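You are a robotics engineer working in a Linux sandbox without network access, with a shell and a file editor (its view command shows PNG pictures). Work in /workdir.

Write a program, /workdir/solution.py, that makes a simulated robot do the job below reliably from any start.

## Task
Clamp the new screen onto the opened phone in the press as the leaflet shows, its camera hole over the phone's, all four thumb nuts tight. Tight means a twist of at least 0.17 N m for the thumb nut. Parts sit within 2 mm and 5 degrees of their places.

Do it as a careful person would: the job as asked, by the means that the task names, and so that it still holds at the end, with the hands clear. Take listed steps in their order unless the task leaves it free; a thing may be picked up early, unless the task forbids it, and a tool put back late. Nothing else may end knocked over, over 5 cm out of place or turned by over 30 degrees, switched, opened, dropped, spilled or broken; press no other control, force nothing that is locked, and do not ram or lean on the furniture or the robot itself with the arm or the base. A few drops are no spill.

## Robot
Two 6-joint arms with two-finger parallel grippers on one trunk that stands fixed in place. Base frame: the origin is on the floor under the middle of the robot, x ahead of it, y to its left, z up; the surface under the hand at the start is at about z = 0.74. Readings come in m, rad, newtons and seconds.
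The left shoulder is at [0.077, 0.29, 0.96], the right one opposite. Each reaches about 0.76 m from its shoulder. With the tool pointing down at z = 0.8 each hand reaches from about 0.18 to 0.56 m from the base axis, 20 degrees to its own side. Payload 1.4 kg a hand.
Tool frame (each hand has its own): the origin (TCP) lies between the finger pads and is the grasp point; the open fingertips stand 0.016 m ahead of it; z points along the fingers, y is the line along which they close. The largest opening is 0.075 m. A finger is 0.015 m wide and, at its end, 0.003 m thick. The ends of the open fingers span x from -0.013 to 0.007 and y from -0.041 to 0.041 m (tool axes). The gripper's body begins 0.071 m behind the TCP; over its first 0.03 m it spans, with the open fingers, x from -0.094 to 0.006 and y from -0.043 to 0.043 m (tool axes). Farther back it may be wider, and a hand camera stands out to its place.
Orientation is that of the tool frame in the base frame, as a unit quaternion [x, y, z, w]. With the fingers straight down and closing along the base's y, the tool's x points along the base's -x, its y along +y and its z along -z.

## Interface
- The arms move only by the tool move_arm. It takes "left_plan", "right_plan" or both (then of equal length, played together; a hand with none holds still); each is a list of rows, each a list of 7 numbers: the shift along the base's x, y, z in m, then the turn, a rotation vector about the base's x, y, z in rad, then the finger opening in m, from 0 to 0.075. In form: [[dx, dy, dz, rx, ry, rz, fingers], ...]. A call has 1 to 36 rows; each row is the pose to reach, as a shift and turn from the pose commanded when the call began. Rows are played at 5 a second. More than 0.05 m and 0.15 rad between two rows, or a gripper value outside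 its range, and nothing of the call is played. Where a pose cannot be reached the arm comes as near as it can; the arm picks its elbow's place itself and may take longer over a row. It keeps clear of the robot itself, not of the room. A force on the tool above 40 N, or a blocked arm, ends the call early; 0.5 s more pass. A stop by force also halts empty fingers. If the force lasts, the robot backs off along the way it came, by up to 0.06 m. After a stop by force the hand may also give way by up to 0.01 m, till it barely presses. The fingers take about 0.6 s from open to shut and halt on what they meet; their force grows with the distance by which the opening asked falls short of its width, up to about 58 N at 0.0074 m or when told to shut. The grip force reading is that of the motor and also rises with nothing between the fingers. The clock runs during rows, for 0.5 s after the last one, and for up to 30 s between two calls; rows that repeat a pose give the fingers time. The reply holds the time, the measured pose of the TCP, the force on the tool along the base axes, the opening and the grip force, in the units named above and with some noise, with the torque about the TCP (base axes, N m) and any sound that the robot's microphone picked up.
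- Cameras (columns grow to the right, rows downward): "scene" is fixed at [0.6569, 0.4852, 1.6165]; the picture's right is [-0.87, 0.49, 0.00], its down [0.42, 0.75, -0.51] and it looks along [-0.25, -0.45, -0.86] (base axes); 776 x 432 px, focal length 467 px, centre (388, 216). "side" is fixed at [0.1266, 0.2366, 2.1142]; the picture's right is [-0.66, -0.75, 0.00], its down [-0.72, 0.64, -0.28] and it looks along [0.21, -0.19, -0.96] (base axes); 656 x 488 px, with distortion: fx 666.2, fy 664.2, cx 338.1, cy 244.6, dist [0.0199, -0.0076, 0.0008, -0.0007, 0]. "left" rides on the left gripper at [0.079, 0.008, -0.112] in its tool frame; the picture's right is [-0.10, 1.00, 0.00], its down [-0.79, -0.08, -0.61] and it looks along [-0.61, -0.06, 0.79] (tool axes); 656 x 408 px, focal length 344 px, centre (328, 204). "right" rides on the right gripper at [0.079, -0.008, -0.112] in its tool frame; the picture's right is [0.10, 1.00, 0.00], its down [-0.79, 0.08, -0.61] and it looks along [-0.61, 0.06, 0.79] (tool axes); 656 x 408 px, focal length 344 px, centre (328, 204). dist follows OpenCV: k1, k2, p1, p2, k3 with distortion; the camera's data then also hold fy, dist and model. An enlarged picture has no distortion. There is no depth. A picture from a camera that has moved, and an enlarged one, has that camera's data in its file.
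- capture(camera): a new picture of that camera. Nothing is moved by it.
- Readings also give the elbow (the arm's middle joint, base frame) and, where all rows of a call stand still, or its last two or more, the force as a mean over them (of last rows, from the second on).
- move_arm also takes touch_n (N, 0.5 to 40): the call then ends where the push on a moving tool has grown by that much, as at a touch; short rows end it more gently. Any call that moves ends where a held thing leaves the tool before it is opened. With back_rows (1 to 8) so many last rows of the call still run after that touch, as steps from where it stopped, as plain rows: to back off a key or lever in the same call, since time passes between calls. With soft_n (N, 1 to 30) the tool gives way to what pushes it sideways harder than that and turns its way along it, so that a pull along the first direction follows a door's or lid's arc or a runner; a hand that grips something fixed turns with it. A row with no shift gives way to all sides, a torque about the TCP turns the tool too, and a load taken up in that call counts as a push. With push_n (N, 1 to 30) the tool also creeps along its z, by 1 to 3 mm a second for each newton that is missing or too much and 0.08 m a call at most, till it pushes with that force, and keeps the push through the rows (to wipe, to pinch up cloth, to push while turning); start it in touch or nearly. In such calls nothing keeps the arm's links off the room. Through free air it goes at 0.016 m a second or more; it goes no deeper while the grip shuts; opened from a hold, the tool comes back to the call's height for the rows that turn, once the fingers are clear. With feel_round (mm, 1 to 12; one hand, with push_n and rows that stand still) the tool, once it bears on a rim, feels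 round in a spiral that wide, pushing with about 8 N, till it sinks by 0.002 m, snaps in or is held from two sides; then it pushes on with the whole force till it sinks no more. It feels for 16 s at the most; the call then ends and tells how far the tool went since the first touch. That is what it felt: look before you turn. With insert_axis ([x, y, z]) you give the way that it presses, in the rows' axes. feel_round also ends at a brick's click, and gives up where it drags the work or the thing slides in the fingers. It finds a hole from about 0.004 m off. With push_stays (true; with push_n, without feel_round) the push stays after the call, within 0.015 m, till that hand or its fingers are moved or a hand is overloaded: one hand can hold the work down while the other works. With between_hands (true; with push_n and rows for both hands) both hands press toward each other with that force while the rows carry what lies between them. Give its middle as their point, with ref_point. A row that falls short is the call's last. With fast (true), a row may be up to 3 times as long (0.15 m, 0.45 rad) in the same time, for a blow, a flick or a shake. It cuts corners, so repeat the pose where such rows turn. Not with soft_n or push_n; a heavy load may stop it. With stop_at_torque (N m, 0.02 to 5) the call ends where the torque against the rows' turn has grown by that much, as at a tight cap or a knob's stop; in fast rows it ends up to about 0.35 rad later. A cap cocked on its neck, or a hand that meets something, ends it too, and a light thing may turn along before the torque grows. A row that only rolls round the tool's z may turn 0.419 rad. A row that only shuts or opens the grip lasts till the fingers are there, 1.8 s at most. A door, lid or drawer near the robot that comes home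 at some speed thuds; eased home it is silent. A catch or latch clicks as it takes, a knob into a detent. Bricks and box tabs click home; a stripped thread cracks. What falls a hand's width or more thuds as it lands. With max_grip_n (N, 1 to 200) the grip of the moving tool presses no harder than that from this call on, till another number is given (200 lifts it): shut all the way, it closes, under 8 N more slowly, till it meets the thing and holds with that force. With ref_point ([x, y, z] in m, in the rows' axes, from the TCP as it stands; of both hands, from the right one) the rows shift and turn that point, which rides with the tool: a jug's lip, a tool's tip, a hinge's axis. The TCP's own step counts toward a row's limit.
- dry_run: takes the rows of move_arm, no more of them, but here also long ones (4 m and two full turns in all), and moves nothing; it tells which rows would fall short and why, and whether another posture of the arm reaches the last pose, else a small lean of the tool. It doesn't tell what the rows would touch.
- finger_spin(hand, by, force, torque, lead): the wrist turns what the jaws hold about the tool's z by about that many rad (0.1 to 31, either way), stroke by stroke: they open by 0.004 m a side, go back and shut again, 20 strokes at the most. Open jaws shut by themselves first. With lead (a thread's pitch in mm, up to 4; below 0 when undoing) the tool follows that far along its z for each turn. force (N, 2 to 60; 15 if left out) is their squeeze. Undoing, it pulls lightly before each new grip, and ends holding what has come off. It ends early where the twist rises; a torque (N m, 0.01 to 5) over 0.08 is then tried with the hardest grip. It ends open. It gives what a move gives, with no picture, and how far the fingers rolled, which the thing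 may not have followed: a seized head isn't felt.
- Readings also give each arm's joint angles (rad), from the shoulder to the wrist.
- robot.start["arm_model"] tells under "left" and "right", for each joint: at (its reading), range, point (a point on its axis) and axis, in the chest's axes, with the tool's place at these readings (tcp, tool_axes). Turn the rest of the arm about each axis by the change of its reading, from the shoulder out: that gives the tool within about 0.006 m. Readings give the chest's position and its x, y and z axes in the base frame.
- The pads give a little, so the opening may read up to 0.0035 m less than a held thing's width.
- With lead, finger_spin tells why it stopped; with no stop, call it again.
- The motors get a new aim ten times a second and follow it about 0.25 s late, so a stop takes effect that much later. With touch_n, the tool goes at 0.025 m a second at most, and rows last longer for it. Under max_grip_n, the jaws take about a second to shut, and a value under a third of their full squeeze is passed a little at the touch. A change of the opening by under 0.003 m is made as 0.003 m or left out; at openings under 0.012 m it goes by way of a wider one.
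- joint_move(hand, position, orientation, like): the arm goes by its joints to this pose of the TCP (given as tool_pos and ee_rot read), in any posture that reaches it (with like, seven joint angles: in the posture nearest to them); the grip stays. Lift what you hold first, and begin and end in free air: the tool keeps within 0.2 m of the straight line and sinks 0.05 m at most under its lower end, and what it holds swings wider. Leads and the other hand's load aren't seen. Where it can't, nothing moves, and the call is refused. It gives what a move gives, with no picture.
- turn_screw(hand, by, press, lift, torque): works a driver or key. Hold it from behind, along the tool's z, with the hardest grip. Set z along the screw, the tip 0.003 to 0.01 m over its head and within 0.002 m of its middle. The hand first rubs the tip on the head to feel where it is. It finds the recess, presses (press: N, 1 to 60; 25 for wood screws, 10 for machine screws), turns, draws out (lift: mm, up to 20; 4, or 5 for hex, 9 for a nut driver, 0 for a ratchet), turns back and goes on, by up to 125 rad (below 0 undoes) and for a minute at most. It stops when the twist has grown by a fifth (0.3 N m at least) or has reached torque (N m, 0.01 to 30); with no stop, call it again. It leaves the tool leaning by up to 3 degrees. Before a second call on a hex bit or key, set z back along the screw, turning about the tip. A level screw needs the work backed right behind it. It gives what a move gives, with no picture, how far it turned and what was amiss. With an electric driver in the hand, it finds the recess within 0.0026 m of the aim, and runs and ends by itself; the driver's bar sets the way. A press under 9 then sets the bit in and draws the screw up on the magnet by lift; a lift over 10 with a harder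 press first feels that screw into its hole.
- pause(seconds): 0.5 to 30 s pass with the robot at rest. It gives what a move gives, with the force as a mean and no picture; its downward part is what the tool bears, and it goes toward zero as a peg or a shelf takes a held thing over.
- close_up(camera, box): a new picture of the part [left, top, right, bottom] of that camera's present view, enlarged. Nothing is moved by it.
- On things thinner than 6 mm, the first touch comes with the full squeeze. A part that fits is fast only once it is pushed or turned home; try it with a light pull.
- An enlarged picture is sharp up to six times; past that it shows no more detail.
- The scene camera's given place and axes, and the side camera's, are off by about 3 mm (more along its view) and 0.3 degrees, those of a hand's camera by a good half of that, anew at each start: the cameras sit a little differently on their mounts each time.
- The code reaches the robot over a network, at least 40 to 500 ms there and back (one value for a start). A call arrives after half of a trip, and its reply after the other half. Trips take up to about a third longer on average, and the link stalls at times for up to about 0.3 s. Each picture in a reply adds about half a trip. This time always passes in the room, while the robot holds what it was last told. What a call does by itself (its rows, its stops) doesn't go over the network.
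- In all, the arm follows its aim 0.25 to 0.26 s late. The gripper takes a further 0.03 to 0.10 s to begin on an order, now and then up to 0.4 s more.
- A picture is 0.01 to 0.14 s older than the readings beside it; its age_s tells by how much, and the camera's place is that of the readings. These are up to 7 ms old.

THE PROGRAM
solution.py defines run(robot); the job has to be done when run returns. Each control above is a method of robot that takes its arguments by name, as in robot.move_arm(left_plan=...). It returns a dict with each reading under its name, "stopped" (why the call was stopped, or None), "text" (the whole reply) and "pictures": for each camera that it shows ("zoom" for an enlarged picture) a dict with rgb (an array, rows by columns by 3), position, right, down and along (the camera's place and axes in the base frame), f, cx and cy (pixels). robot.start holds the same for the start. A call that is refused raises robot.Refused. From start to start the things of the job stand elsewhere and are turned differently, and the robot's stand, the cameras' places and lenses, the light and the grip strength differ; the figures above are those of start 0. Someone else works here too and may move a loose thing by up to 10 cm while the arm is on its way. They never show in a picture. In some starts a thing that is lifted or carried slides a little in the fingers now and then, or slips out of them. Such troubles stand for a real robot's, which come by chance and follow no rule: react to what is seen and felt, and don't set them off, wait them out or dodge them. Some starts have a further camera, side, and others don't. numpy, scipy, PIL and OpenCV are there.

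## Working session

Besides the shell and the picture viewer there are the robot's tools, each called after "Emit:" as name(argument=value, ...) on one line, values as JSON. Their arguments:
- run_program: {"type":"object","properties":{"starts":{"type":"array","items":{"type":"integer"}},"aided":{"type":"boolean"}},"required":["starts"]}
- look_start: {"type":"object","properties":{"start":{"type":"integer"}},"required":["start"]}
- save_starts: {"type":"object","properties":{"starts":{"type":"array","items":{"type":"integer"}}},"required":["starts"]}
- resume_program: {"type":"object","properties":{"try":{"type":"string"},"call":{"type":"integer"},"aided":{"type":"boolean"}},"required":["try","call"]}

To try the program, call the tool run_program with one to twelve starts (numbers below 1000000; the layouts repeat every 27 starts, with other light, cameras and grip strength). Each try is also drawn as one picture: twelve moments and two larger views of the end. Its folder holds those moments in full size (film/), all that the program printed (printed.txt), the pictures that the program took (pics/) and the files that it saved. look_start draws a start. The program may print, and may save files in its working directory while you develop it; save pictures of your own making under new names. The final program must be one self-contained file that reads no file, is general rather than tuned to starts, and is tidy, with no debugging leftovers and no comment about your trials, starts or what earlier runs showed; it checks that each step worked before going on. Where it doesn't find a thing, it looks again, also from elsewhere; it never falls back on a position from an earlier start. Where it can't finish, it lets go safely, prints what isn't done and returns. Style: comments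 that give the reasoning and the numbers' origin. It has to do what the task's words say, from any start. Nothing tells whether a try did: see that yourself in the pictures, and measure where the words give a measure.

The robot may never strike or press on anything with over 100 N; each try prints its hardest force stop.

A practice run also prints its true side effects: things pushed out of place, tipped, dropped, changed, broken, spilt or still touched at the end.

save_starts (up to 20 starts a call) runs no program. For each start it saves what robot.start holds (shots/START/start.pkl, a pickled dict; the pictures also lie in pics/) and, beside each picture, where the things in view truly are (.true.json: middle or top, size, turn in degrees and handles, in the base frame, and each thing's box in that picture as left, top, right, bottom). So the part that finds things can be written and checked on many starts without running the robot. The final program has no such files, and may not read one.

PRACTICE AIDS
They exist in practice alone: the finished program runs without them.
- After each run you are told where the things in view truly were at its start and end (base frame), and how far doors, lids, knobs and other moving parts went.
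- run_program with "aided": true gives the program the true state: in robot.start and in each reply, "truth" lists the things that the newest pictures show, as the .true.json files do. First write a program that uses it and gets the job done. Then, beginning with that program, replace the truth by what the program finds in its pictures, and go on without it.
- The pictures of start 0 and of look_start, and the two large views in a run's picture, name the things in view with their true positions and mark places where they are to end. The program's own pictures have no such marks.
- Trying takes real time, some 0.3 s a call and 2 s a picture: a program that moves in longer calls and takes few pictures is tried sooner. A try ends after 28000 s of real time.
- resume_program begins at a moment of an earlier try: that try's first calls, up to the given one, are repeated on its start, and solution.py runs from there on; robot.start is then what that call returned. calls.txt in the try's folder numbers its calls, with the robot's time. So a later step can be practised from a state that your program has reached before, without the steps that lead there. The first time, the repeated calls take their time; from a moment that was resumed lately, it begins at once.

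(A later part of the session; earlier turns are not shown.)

```bash
cd /workdir; cat runs/048_start61/log.txt; ls runs/048_start61; cat src/a_geometry.py src/b_models.py src/c_vision.py
```

```text
[   6|  0|   0s] find scene bed 0.88/1.50s (510.3 -5.3 0.0)y0.3 t0.0
[  15|  0|   0s] find scene parts tray 0.98/1.37s (0.75/1.03s) 0.98/1.38s (0.75/1.03s) 0.84/1.28s (0.97/1.46s) 0.82/1.28s (0.97/1.50s) (494.2 -205.9 -0.0)y177.3 t0.0
[  23|  0|   0s] find scene phone tray 0.75/1.02s 0.75/1.03s (0.98/1.37s) 0.97/1.51s (0.83/1.32s) (515.3 216.2 -0.0)y5.2 t0.0
[  28|  0|   0s] find scene screen 0.99/1.80p (0.46/0.75p) (473.6 182.5 13.6)y-40.1 t0.2
[  31|  0|   0s] find scene phone 0.99/1.78f (519.6 170.3 4.0)y5.2 t0.2
[  35|  0|   0s] find scene plate 0.98/1.81f (521.0 -170.8 3.2)y177.2 t0.2
[  41|  0|   0s] find scene pad 0.98/1.55f (515.7 -278.2 3.4)y177.2 t0.2
[  49|  0|   0s] find scene nut 0.95/1.68s 0.95/1.67s 0.95/1.67s 0.95/1.66s (411.8 -279.0 4.0)y-0.6 t0.0 (416.9 -175.4 4.1)y-0.8 t0.0 (414.3 -227.1 4.0)y-0.7 t0.0 (419.3 -123.5 4.1)y-0.4 t0.0
[  72|  0|   0s] find scene bed 0.87/1.48s 0.14/0.28s 0.14/0.30s 0.38/0.57s (510.3 -5.3 0.0)y0.3 t0.0
[  81|  0|   0s] find scene parts tray 0.98/1.38s (0.75/1.02s) 0.98/1.36s (0.75/1.09s) 0.83/1.35s (0.97/1.54s) 0.82/1.35s (0.97/1.54s) (494.2 -205.9 -0.0)y177.3 t0.0
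[  88|  0|   0s] find scene phone tray 0.75/1.04s 0.75/1.02s (0.98/1.36s) 0.97/1.55s (0.83/1.36s) (515.2 216.2 -0.0)y5.2 t0.0
[  91|  0|   0s] find scene screen 0.91/1.60p (0.48/0.72p) (473.4 182.1 13.0)y-40.1 t0.3
[  95|  0|   0s] find scene phone 0.99/1.78f (519.6 170.3 4.0)y5.1 t0.2
[  97|  0|   0s] find scene plate 0.98/1.75f (521.0 -170.8 3.3)y177.2 t0.2
[ 100|  0|   0s] find scene pad 0.98/1.56f (515.7 -278.3 3.3)y177.3 t0.2
[ 106|  0|   0s] find scene nut 0.95/1.68s 0.95/1.69s 0.95/1.68s 0.95/1.69s (416.8 -175.3 4.1)y-0.8 t0.0 (419.4 -123.5 4.1)y-0.5 t0.0 (414.4 -227.1 4.0)y-0.5 t0.0 (411.8 -278.9 4.0)y-0.8 t0.0
[ 106|  0|   0s] stock screen (473.4 182.1 13.0)y-40.1 t0.3 phone (519.6 170.3 4.0)y5.1 t0.2 plate (521.0 -170.8 3.3)y177.2 t0.2 pad (515.7 -278.3 3.3)y177.3 t0.2 nut (416.8 -175.3 4.1)y-0.8 t0.0 nut (419.4 -123.5 4.1)y-0.5 t0.0 nut (414.4 -227.1 4.0)y-0.5 t0.0 nut (411.8 -278.9 4.0)y-0.8 t0.0
[ 106|  0|   0s] ERRORS bed ? | parts tray ? | phone tray ? | screen ? | phone ? | plate ? | pad ? | nut ? | nut ? | nut ? | nut ? missing []
[ 106|  0|   0s] STEP sighting in the left hand
[ 108|  0|   0s] calibrate left (-2.2 -1.4 -1.5)(0.0 -0.0 -0.0)
[ 118|  0|   0s] look l  all 0.99/0.80 surp (-0.8 2.3 -2.3)(0.4 -1.2 0.3) err (-0.8 2.3 -2.3)(0.4 -1.2 0.3) bed:0.97 parts:0.91 phone:0.90 scree:0.96 phone:0.96 plate:0.95 pad:0.78 nut:0.56 nut:0.56  3.8s
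[ 123|  0|   0s] look l  all 0.95/0.71 surp (0.4 1.8 0.1)(0.2 -0.0 0.2) err (-0.5 4.1 -2.1)(0.6 -1.2 0.5) bed:0.93 parts:0.92 phone:0.89 phone:0.23 plate:0.87  2.7s
[ 123|  0|   0s] DUMP sighting_in_the_left_hand
[ 123|  0|   0s] STEP sighting in the right hand
[ 124|  0|   0s] calibrate right (-0.6 -0.7 0.2)(-0.0 0.0 0.0)
[ 140|  0|   0s] look r  all 0.99/0.78 surp (2.1 -6.6 -7.8)(-2.5 2.7 1.0) err (2.1 -6.6 -7.8)(-2.5 2.7 1.0) bed:0.98 parts:0.90 phone:0.91 scree:0.97 phone:0.96 plate:0.95 pad:0.71  4.0s
[ 144|  0|   0s] look r  all 0.97/0.67 surp (-0.7 0.3 -0.8)(0.3 0.3 0.2) err (1.5 -6.2 -8.5)(-2.3 2.9 1.2) bed:0.95 parts:0.90 phone:0.92 scree:0.88 phone:0.96  2.6s
[ 144|  0|   0s] DUMP sighting_in_the_right_hand
[ 144|  0|   0s] ERRORS bed ? | parts tray ? | phone tray ? | screen ? | phone ? | plate ? | pad ? | nut ? | nut ? | nut ? | nut ? missing []
[ 146|  0|   0s] plan pad r lean 24 along   0 hd   -3 c 0.0 o72 -> (0.51 -0.01    0) c 0.1 o72
[ 147|  0|   0s] plan screen l lean 24 along -12 hd  -40 c 0.0 o72 -> (0.51 -0.01    0) c 0.3 o72
[ 159|  0|   0s] PRINT The screen is clamped on and all four nuts are tight.
calls.txt
film
film.png
log.txt
looks.pkl
pics
printed.txt
solution.py
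state_0.pkl
state_start.pkl
v000_cal.jpg
v000_j_pad.jpg
v000_j_phone.jpg
v000_j_plate.jpg
v000_j_screen.jpg
v000_look.jpg
"""Clamps a new screen onto an opened phone in the screen press.

The leaflet's order is: red pad, phone, screen, clear plate, four thumb nuts, with both camera holes at the
end of the bed that is away from the robot.

The arms are soft and their readings are off by millimetres and degrees, while the bed's guides leave half a
millimetre.  So nothing is done by dead reckoning: the outlines of small 3-D models are fitted to the pictures,
which tells where the fingers, the held part and the bed are relative to each other, and the arm is moved by
the difference.  Lengths are in metres, except in the models and where MM is written.
"""
from collections import Counter

import cv2
import numpy as np
from scipy.spatial import ConvexHull
from scipy.spatial.transform import Rotation

MM = 1e-3
DEG = np.pi / 180
TABLE = 0.74


class Trouble(Exception):
    """A step did not work out; the caller may look again and repeat it."""


# ---------------------------------------------------------------------------------------------------- poses

def turn(vector):
    return cv2.Rodrigues(np.array(vector, float))[0]


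def unturn(matrix):
    return Rotation.from_matrix(matrix).as_rotvec()


def wrap(angle, period=2 * np.pi):
    return (angle + period / 2) % period - period / 2


class Pose:
    """A place p and axes R.  Small changes are 6-vectors: a shift, then a turn about p, both in base axes."""

    def __init__(self, p=(0, 0, 0), R=None):
        self.p = np.array(p, float)
        self.R = np.eye(3) if R is None else R

    def __matmul__(self, other):
        return Pose(self.p + self.R @ other.p, self.R @ other.R)

    def __call__(self, points):
        return np.asarray(points) @ self.R.T + self.p

    def inv(self):
        return Pose(-self.R.T @ self.p, self.R.T)

    def moved(self, change):
        return Pose(self.p + change[:3], turn(change[3:]) @ self.R)

    def minus(self, other):
        return np.r_[self.p - other.p, unturn(self.R @ other.R.T)]

    def raised(self, height):
        return Pose(self.p + [0, 0, height], self.R)

    @property
    def yaw(self):
        return np.arctan2(self.R[1, 0], self.R[0, 0])

    @property
    def heading(self):
        """The level direction square to y: for a tool, the way in which its fingers lean."""
        return np.arctan2(-self.R[0, 1], self.R[1, 1])

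    @property
    def tilt(self):
        return np.arccos(np.clip(self.R[2, 2], -1, 1))


def flat(x, y, z, yaw=0.0):
    return Pose([x, y, z], turn([0, 0, yaw]))


def spread(shift, angle, axes=None):
    """Square root of a pose's covariance, from standard deviations in mm and degrees along the given axes."""
    sizes = np.diag(np.r_[np.ones(3) * shift * MM, np.ones(3) * angle * DEG])
    return sizes if axes is None else np.kron(np.eye(2), axes) @ sizes


# --------------------------------------------------------------------------------------------------- models

# What tells the inside of a thing from what is around it: weights on the step in log R, G, B across its
# outline, divided by a typical step.  Steps in the logarithm do not depend on a camera's gain or colour cast.
# Of several rows the best one counts.
LIGHT, YELLOW = np.array([1, 1, 1]) / .75, np.array([.6, .4, -1]) / .40
CUES = {
    'red': [np.array([1, -1.4, .4]) / .60],             # weighted so that gold and white are near zero
    'light': [LIGHT],
    'dark': [-LIGHT],
    'white': [LIGHT, np.array([1, -.6, -.4]) / .30],    # in the shade it is only less green or blue than the ground
    'gold': [YELLOW],
    'brass': [YELLOW, LIGHT / 2],                       # in glare it is white
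    'green': [np.array([-1, 1, 0]) / .30],
    'grey': [np.array([.6, -1, .4]) / .10],             # against the green mat
    'blue': [np.array([0, -1, 1]) / .25],
    'clear': [np.array([1, .3, -.3]) / .12],            # the plate is a thin milky veil
    'any': None,                                        # steel mirrors whatever is near
}


class Solid:
    """A convex solid.  With a cue its outline is looked for in pictures; if opaque it hides other outlines, and
    if opaque or `hard` it is in the hand's way."""

    def __init__(self, points, cue=None, opaque=True, hard=False, weight=1.0):
        self.points, self.opaque, self.hard, self.weight = np.array(points) * MM, opaque, opaque or hard, weight
        self.low, self.high = self.points.min(0), self.points.max(0)
        self.cue = list(CUES).index(cue) if cue else None
        self.centre = self.points.mean(0)
        self.radius = np.linalg.norm(self.points - self.centre, axis=1).max()
        hull = ConvexHull(self.points)
        self.triangles, self.planes = self.points[hull.simplices], np.unique(hull.equations.round(7), axis=0)
        edges = [(np.delete(hull.simplices[i], k), hull.equations[[i, j]])
                 for i, others in enumerate(hull.neighbors) for k, j in enumerate(others)
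                 if i < j and hull.equations[i, :3] @ hull.equations[j, :3] < 1 - 1e-7]
        self.edges = self.points[np.array([ends for ends, _ in edges])]
        self.edge_faces = np.array([faces for _, faces in edges])

    def distance(self, points):
        """How far points lie outside the solid (a little too small near its edges)."""
        return (points @ self.planes[:, :3].T + self.planes[:, 3]).max(1)

    def entry(self, origin, rays):
        """How far along each ray it enters the solid; infinite where it misses."""
        slope = rays @ self.planes[:, :3].T
        with np.errstate(divide='ignore', invalid='ignore'):
            t = -(self.planes[:, :3] @ origin + self.planes[:, 3]) / slope
        enter = np.where(slope < 0, t, -np.inf).max(1)
        leave = np.where(slope > 0, t, np.inf).min(1)
        return np.where((enter < leave) & (leave > 0), enter, np.inf)


def skin(solids, spacing):
    """Points about `spacing` apart all over the solids."""
    points = []
    for a, b, c in np.vstack([solid.triangles for solid in solids]):
        n = int(np.linalg.norm([b - a, c - a, c - b], axis=1).max() / spacing) + 1
        points += [a + (i * (b - a) + j * (c - a)) / n for i in range(n + 1) for j in range(n + 1 - i)]
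    points = np.array(points)
    return points[np.unique(np.rint(points / spacing * [1, 2, 1]), axis=0, return_index=True)[1]]


def slab(length, width, low, high, corner=0.0, bevel=0.0, at=(0, 0), **looks):
    """A box with rounded corners and bevelled rims."""
    arc = np.linspace(0, 1, 7 if corner > 2 else 3) if corner else np.array([.5])
    levels = [(low, bevel), (low + bevel, 0), (high - bevel, 0), (high, bevel)] if bevel else [(low, 0), (high, 0)]
    points = []
    for z, inset in levels:
        r = max(corner - inset, 0.01)
        for k, (sx, sy) in enumerate([(1, 1), (-1, 1), (-1, -1), (1, -1)]):
            points += [[at[0] + sx * (length / 2 - inset - r) + r * np.cos(a),
                        at[1] + sy * (width / 2 - inset - r) + r * np.sin(a), z] for a in np.pi / 2 * (k + arc)]
    return Solid(points, **looks)


def disc(diameter, low, high, bevel=0.0, **more):
    return slab(diameter + .01, diameter + .01, low, high, diameter / 2, bevel, **more)


def patch(length, width, z, **more):
    return slab(length, width, z, z + .05, opaque=False, **more)


def spot(diameter, z, **more):
    return disc(diameter, z, z + .05, opaque=False, **more)


def pad(width):
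    return [slab(125.7, width, 0, 8, 4.8, .5, cue='red')]


def tray(length, width):
    """The blue outline, the floor, and the four sides of the rim."""
    rims = [slab(length - 14, 5, 0, 11, at=(0, s * (width / 2 - 2.5))) for s in (1, -1)]
    rims += [slab(5, width - 14, 0, 11, at=(s * (length / 2 - 2.5), 0)) for s in (1, -1)]
    return [slab(length, width, 0, 11, 11, 1, cue='blue', opaque=False, weight=.5), slab(length - 8, width - 8, 0, 4)] + rims


# Sizes in mm, as measured in enlarged pictures.  Each model has its origin in the middle of its underside and
# x along its length, toward the camera hole where it has one.
RIM = 11 * MM
CORNERS = [(1, 1), (-1, -1), (1, -1), (-1, 1)]
STUDS = [(42 * sx, 50 * sy) for sx, sy in CORNERS]       # in crosswise order
MODELS = {
    'bed': [slab(166, 132, 2, 14, 7, 1, cue='grey')]
    + [disc(5.7, 14, 45, at=at, cue='any') for at in STUDS]
    + [disc(5.85, 45, 58, .6, at=at, cue='any') for at in STUDS]
    + [slab(16.8, 4, 14, 33.8, .9, .6, at=(59.0 * sx, 32.4 * sy), cue='light') for sx, sy in CORNERS]
    + [slab(4, 16.8, 14, 33.8, .9, .6, at=(65.4 * sx, 26.0 * sy), cue='light') for sx, sy in CORNERS],
    'pad': pad(59.6),
    'phone': [slab(125.6, 59, 0, 9, 4.5, .7, cue='gold', weight=.4),
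              patch(116.1, 50.6, 9, corner=3, cue='light'),
              patch(58.5, 42.3, 9, at=(-12.2, 0), cue='dark'),
              patch(24.3, 42.3, 9, at=(33, 0), cue='green'),
              patch(8.5, 22.2, 9, at=(-50.6, 0), cue='brass'),
              spot(8.9, 9, at=(51.5, 0), cue='dark')],
    'screen': [slab(125.9, 59.9, 0, 3, 5, .4, cue='white'),
               patch(93.7, 51.4, 3, at=(-.7, 0), cue='dark'),
               spot(8.9, 3, at=(52.6, 0), cue='dark', weight=4)],      # the hole alone tells the ends apart
    'plate': [slab(51.7, 13.7, 12, 36, 1.2, .8, cue='dark', weight=2),         # the handle; the rest hardly shows
              slab(131.7, 123.8, 0, 12, opaque=False, hard=True),
              patch(131.7, 123.8, 11.8, cue='clear', weight=.5),
              patch(118, 54, 4, cue='clear', weight=.15)]
    + [spot(7.6, 11.8, at=at, cue='any') for at in STUDS],
    'nut': [disc(23.6, 4.4, 15, .4, cue='brass'), disc(12.6, 0, 4.4, .4, cue='brass', weight=.5),
            spot(8, 15, cue='dark'), spot(8, -.05, cue='dark')],
    'parts tray': tray(220, 226),
    # One half of this tray has a low block, which hardly shows; so both halves are taken to have it.
    'phone tray': tray(200, 226) + [slab(116, 50, 4, 11, at=(0, y), opaque=False, hard=True) for y in (45, -45)],
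}

# Heights over the table.
GUIDE_TOP, STUD_TOP = 33.8 * MM, 58 * MM
LEVELS = {'pad': 14 * MM, 'phone': 22 * MM, 'screen': 31 * MM, 'plate': 34 * MM}     # undersides, in the leaflet's order
NUT_SET_ON, NUT_DOWN, PITCH = 52 * MM, 46 * MM, 1 * MM       # a nut's underside before and after its six turns

# --------------------------------------------------------------------------------------------------- vision

class Body:
    """Solids with a pose.  If `doubt` is given, fit() may move it that far from `prior`."""

    def __init__(self, solids, pose, doubt=None):
        self.solids = solids
        self.expect(pose, doubt)

    def expect(self, pose, doubt=None):
        self.pose, self.prior, self.doubt = pose, pose, doubt


class Rider:
    """Solids that move with another body, as the fingers do with the hand."""
    doubt = None

    def __init__(self, solids, carrier, offset=Pose()):
        self.solids, self.carrier, self.offset = solids, carrier, offset

    @property
    def pose(self):
        return self.carrier.pose @ self.offset


def given_pose(picture):
    """The camera's pose as the robot tells it; the axes come rounded and are made square again."""
    u, _, vt = np.linalg.svd(np.array([picture['right'], picture['down'], picture['along']], float).T)
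< truncated lines 303-352 >
...ew should show, with their outward normals."""

    def __init__(self, view, bodies, hiding=(), spacing=4.0):
        self.view, self.bodies = view, bodies
        self.keep(np.concatenate([self.trace(b, s, spacing) for b, body in enumerate(bodies)
                                  for s, solid in enumerate(body.solids) if solid.cue is not None]))
        self.whole = self.weight.sum()
        pixels, depth = view.project(self.points())
        self.keep(self.table[(depth > .02) & (pixels > 2).all(1) & (pixels < view.size - 3).all(1)])
        self.keep(self.table[self.unhidden(list(bodies) + list(hiding))])

    def keep(self, table):
        self.table, self.local, self.weight = table, table[:, :3], table[:, 5]
        self.normal = table[:, 3:5] / np.maximum(np.linalg.norm(table[:, 3:5], axis=1, keepdims=True), 1e-12)
        self.body, self.solid, self.cue = table[:, 6:9].T.astype(int)

    def trace(self, b, s, spacing):
        """A solid's outline consists of the edges between a face turned toward the camera and one turned away."""
        pose, solid, eye = self.bodies[b].pose, self.bodies[b].solids[s], self.view.pose
        origin = pose.inv()(eye.p)
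        front = solid.edge_faces[..., :3] @ origin + solid.edge_faces[..., 3] > 0
        first, second = (solid.edges[front[:, 0] != front[:, 1]] - origin).transpose(1, 0, 2)
        normal = np.cross(first, second)
        normal *= -np.sign(normal @ (solid.centre - origin))[:, None]
        seen_length = np.arctan2(np.linalg.norm(normal, axis=1), (first * second).sum(1)) * self.view.f
        run = np.r_[0, np.cumsum(seen_length)]
        along = np.arange(min(spacing, run[-1]) / 2, run[-1], spacing)
        k = np.searchsorted(run, along, side='right') - 1
        points = origin + first[k] + ((along - run[k]) / seen_length[k])[:, None] * (second - first)[k]
        return np.c_[points, normal[k] @ pose.R.T @ eye.R[:, :2], np.tile([solid.weight, b, s, solid.cue], (len(k), 1))]

    def unhidden(self, bodies):
        """False for points behind or within 3 px of something nearer, or in front of something of the same colour."""
        eye = self.view.pose.p
        pixels, depth = self.view.project(self.points())
        rays = [self.view.rays(pixels + aside * self.normal) for aside in (.3, 3)]
        unit = rays[0] / np.linalg.norm(rays[0], axis=1, keepdims=True)
        shown = np.ones(len(depth), bool)
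        for b, body in enumerate(bodies):
            pose = body.pose
            origin, own = pose.inv()(eye), self.body == b
            # A ray 3 px beside a point may meet the face that the point lies on somewhat earlier.
            limit = depth - .7 * MM - 12 * depth / self.view.f * own
            for s, solid in enumerate(body.solids):
                if not solid.opaque:
                    continue
                toward = pose(solid.centre) - eye
                near = shown & (toward @ toward - (unit @ toward) ** 2 < (1.2 * solid.radius) ** 2)
                near &= ~(own & (self.solid == s))
                if near.any():
                    entry = np.minimum(*(solid.entry(origin, ray[near] @ pose.R) for ray in rays))
                    shown[near] = (entry >= limit[near]) & ~((self.cue[near] == solid.cue) & np.isfinite(entry))
        return shown

    def points(self):
        points = np.zeros_like(self.local)
        for b, body in enumerate(self.bodies):
            points[self.body == b] = body.pose(self.local[self.body == b])
        return points

    def scan(self, reach):
        """Notes the colour steps within `reach` px across the outline: where they are and how well they suit."""
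        self.start = self.view.project(self.points())[0]
        steps = np.arange(-reach, reach + 1)
        self.place = self.step = self.score = np.zeros((len(self.start), len(steps)))
        if not len(self.start):
            return
        lines = self.start[:, None] + np.arange(-reach - 2, reach + 3)[:, None] * self.normal[:, None]
        tangent = self.normal[:, None, ::-1] * [1, -1]
        colour = np.mean([cv2.remap(self.view.rgb, (lines + k * tangent).astype(np.float32), None, cv2.INTER_LINEAR,
                                    borderMode=cv2.BORDER_REPLICATE) for k in (-1.3, 0, 1.3)], 0)

        def at(values, offset):
            return values[:, 2 + offset:2 + offset + len(steps)]

        log = np.log(colour + 12)           # the offset keeps the grain in black from counting as steps
        step = (at(log, -1) + at(log, -2) - at(log, 1) - at(log, 2)) / 2
        self.step = np.linalg.norm(step, axis=2) / .35
        for k, cue in enumerate(CUES.values()):
            if cue is not None:
                self.step[self.cue == k] = (step[self.cue == k] @ np.transpose(cue)).max(-1)
        before, here, after = (np.linalg.norm(at(colour, k + 1) - at(colour, k - 1), axis=2) for k in (-1, 0, 1))
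        peak = (here >= before) & (here > after) & (here > 4)
        self.place = steps + peak * .5 * (before - after) / np.minimum(before - 2 * here + after, -1e-6)
        self.score = peak * np.tanh(np.maximum(self.step, 0))

    def gaps(self):
        pixels = self.view.project(self.points())[0]
        return self.place - ((pixels - self.start) * self.normal).sum(1)[:, None]

    def match(self, width):
        """Each point's distance to its likeliest edge, and the trust in that edge (0 to 1)."""
        gap = self.gaps()
        trust = self.score / (1 + (gap / width) ** 2) ** 2
        best = np.arange(len(gap)), trust.argmax(1)
        return gap[best], trust[best]

    def sides_shown(self):
        """For each point, whether its side shows (0 to 1).  A side is the points of a solid that face one way.

        It shows if most of them lie on a step, even a faint one; clutter gives strong steps at a few points."""
        hits = np.clip(2 * np.where(abs(self.gaps()) < 1.5, self.step, 0).max(1), 0, 1)
        ways = np.rint(np.arctan2(self.normal[:, 1], self.normal[:, 0]) / (np.pi / 4)).astype(int) % 8
        sides = (self.body * 32 + self.solid) * 8 + ways
        return np.clip((np.bincount(sides, hits)[sides] / np.bincount(sides)[sides] - .35) / .4, 0, 1)

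    def weights(self, bodies):
        return self.weight * np.array([body in bodies for body in self.bodies])[self.body]


def support(outline, bodies, width=2.0):
    """How closely the bodies' outlines lie on strong edges (0 to 1); a few points alone count for little."""
    weights = outline.weights(bodies)
    return weights @ outline.match(width)[1] / (weights.sum() + 6)


def presence(outline, bodies, least=0):
    """The share of the bodies' outlines that shows at all, reckoned from `least` points at the least."""
    weights = outline.weights(bodies) * ~np.isin(outline.cue, [list(CUES).index(faint) for faint in ('clear', 'any')])
    return weights @ outline.sides_shown() / max(weights.sum() + 4, least)


def fit(view, bodies, hiding=(), widths=(6, 3, 1.5), spacing=4.0):
    """Moves the doubtful bodies and camera till the outlines lie on the picture's edges (Gauss-Newton).

    Each of `widths` is one round, in which edges much farther off than that many pixels are ignored."""
    free = [body for body in dict.fromkeys(list(bodies) + [view.mount]) if body.doubt is not None]
    slots = {body: slice(6 * i, 6 * i + 6) for i, body in enumerate(free)}
    for width in widths:
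        outline = Outline(view, bodies, hiding, spacing)
        outline.scan(int(2.5 * width) + 2)
        for _ in range(5 if free else 0):
            points, (gap, trust) = outline.points(), outline.match(width)
            slopes = np.zeros((len(gap), 6 * len(free)))
            for b, body in enumerate(bodies):
                if body in slots:
                    own = outline.body == b
                    slopes[own, slots[body]] = view.slopes(points[own], outline.normal[own], body.pose.p)
            if view.mount in slots:
                slopes[:, slots[view.mount]] = -view.slopes(points, outline.normal, view.mount.pose.p)
            weighted = slopes.T * (trust * outline.weight / (width ** 2 + 1))
            normal, pull = weighted @ slopes, weighted @ gap
            for body, slot in slots.items():
                stiffness = np.linalg.inv(body.doubt @ body.doubt.T)
                normal[slot, slot] += stiffness
                pull[slot] += stiffness @ body.prior.minus(body.pose)
            covariance = np.linalg.inv(normal)
            for body, slot in slots.items():
                body.pose, body.covariance = body.pose.moved(covariance[slot] @ pull), covariance[slot, slot]
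    return outline


class EdgeMaps(dict):
    """For each cue and each of 16 directions: how much every pixel of a shrunk view looks like such an edge."""

    def __init__(self, view, scale, border):
        small = cv2.resize(view.rgb, None, fx=scale, fy=scale, interpolation=cv2.INTER_AREA)
        self.log, self.scale, self.border = np.log(cv2.GaussianBlur(small, (0, 0), .6) + 12), scale, border

    def __missing__(self, key):
        likes = np.zeros((16,) + self.log.shape[:2], np.float32)
        for row in list(CUES.values())[key[0]] or [LIGHT, -LIGHT]:
            channel = self.log @ np.float32(row)
            gx, gy = cv2.Sobel(channel, -1, 1, 0), cv2.Sobel(channel, -1, 0, 1)
            size = np.hypot(gx, gy) + 1e-6
            strength = np.tanh(size / 3.5)      # Sobel gives about 3.5 for a soft step of 1
            for like, angle in zip(likes, np.float32(np.arange(16) * np.pi / 8)):
                facing = np.maximum(-(gx * np.cos(angle) + gy * np.sin(angle)) / size, 0)
                np.maximum(like, strength * np.square(np.square(facing)), out=like)
        for k, like in enumerate(likes):
            self[key[0], k] = np.pad(cv2.blur(cv2.dilate(like, np.ones((2, 2))), (2, 2), anchor=(0, 0)), self.border)
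        return self[key]

    def votes(self, outline, pixels, reach):
        """The outline's mean likeness when drawn at `pixels`, for every shift up to `reach` (x, y)."""
        rx, ry = reach
        total = np.zeros((2 * ry + 1, 2 * rx + 1), np.float32)
        places = np.rint((pixels + .5) * self.scale - .5).astype(int) + self.border
        bins = np.rint(np.arctan2(outline.normal[:, 1], outline.normal[:, 0]) / (np.pi / 8)).astype(int) % 16
        for (x, y), k, cue, weight in zip(places, bins, outline.cue, outline.weight):
            part = self[cue, k][max(y - ry, 0):y + ry + 1, max(x - rx, 0):x + rx + 1]
            if part.shape == total.shape:
                cv2.scaleAdd(part, weight, total, total)
        return total / outline.weight.sum()


def seek(view, mover, bodies, hiding=(), scale=.5, draws=200):
    """Finds `mover`, which is the one body or else the view's mount, from farther off than fit() can.

    Poses drawn from its doubt are slid over the shrunk picture, and the best few are fitted."""
    outline = Outline(view, bodies, hiding)
    if len(outline.table) < 8:
        return
    outline.keep(outline.table[::len(outline.table) // 130 + 1])
    home, drawn, shifts = view.project(outline.points())[0], [], []
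    for draw in np.random.default_rng(0).normal(size=(draws, 6)) * np.linspace(0, 1.4, draws)[:, None] ** .5:
        mover.pose = mover.prior.moved(mover.doubt @ draw)
        pixels = view.project(outline.points())[0]
        shifts.append((pixels - home).mean(0))
        drawn.append((mover.pose, pixels - shifts[-1]))
    reach = np.clip(np.ceil(3 * np.std(shifts, 0) * scale).astype(int) + 2, 3, 40)
    maps, guesses = EdgeMaps(view, scale, 2 * reach.max()), []
    for pose, pixels in drawn:
        _, best, _, where = cv2.minMaxLoc(maps.votes(outline, pixels, reach))
        guesses.append((best, pose, pixels + (where - reach) / scale))
    tried, results, movable = [], [], list(dict.fromkeys([mover] + list(bodies)))
    for _, pose, targets in sorted(guesses, key=lambda guess: -guess[0])[:draws // 4]:
        if len(tried) < 5 and all(np.abs(targets - other).mean() * scale > 1.2 for other in tried):
            tried.append(targets)
            for body in movable:
                body.pose = body.prior
            mover.pose = pose
            drag(mover, outline, targets)
            merit = support(fit(view, bodies, hiding, (2 / scale, 1 / scale), 3 / scale), bodies, 1 / scale)
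            surprise = np.linalg.solve(mover.doubt, mover.pose.minus(mover.prior))       # in standard deviations
            results.append((merit - .003 * surprise @ surprise, [body.pose for body in movable]))
    for body, pose in zip(movable, max(results, key=lambda result: result[0])[1]):
        body.pose = pose


def drag(mover, outline, targets):
    """Gives `mover` the likeliest pose that brings the outline's points near the target pixels."""
    view, stiffness = outline.view, np.linalg.inv(mover.doubt @ mover.doubt.T)
    for _ in range(3):
        points = outline.points()
        slopes = np.vstack([view.slopes(points, np.tile(axis, (len(points), 1)), mover.pose.p) for axis in np.eye(2)])
        slopes *= -1 if mover is view.mount else 1
        gaps = (targets - view.project(points)[0]).T.ravel()
        weighted = slopes.T * 10 / len(points)
        pull = weighted @ gaps + stiffness @ mover.prior.minus(mover.pose)
        mover.pose = mover.pose.moved(np.linalg.solve(weighted @ slopes + stiffness, pull))


def sweep(view, solids, low, high, z, period, count, pixel=2 * MM):
    """The likeliest poses of a thing that lies flat at height z between the corners `low` and `high`.

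    It looks the same after a turn by `period`."""
    size = max(np.linalg.norm(solid.points[:, :2], axis=1).max() for solid in solids)
    middle, reach = (np.array(low) + high) / 2, np.ceil((np.array(high) - low) / 2 / pixel).astype(int)
    level = view.levelled(np.array(low) - 1.3 * size, np.array(high) + 1.3 * size, z + 8 * MM, pixel)
    maps, found = EdgeMaps(level, 1, 4), []
    for yaw in np.arange(0, period + 1e-9, 2.5 * pixel / size):       # the far corner moves 2.5 px a step
        outline = Outline(level, [Body(solids, flat(*middle, z, yaw))], spacing=np.clip(size / pixel / 10, 1, 5))
        votes = maps.votes(outline, level.project(outline.points())[0], reach)
        for _ in range(count if period == 0 else 3):
            _, best, _, where = cv2.minMaxLoc(votes)
            found.append((best, flat(*middle + (where - reach) * [pixel, -pixel], z, yaw)))
            cv2.circle(votes, where, int(max(12 * MM, .25 * size) / pixel), 0, -1)
    poses = []
    for _, pose in sorted(found, key=lambda entry: -entry[0]):
        near = [other for other in poses if np.linalg.norm(pose.p - other.p) < .7 * size]
        if len(poses) < count and len(near) < 2 and all(np.linalg.norm(pose.p - other.p) > max(8 * MM, .2 * size)
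                                                        or abs(wrap(pose.yaw - other.yaw, period + 1e-9)) > 12 * DEG for other in near):
            poses.append(pose)
    return poses
```

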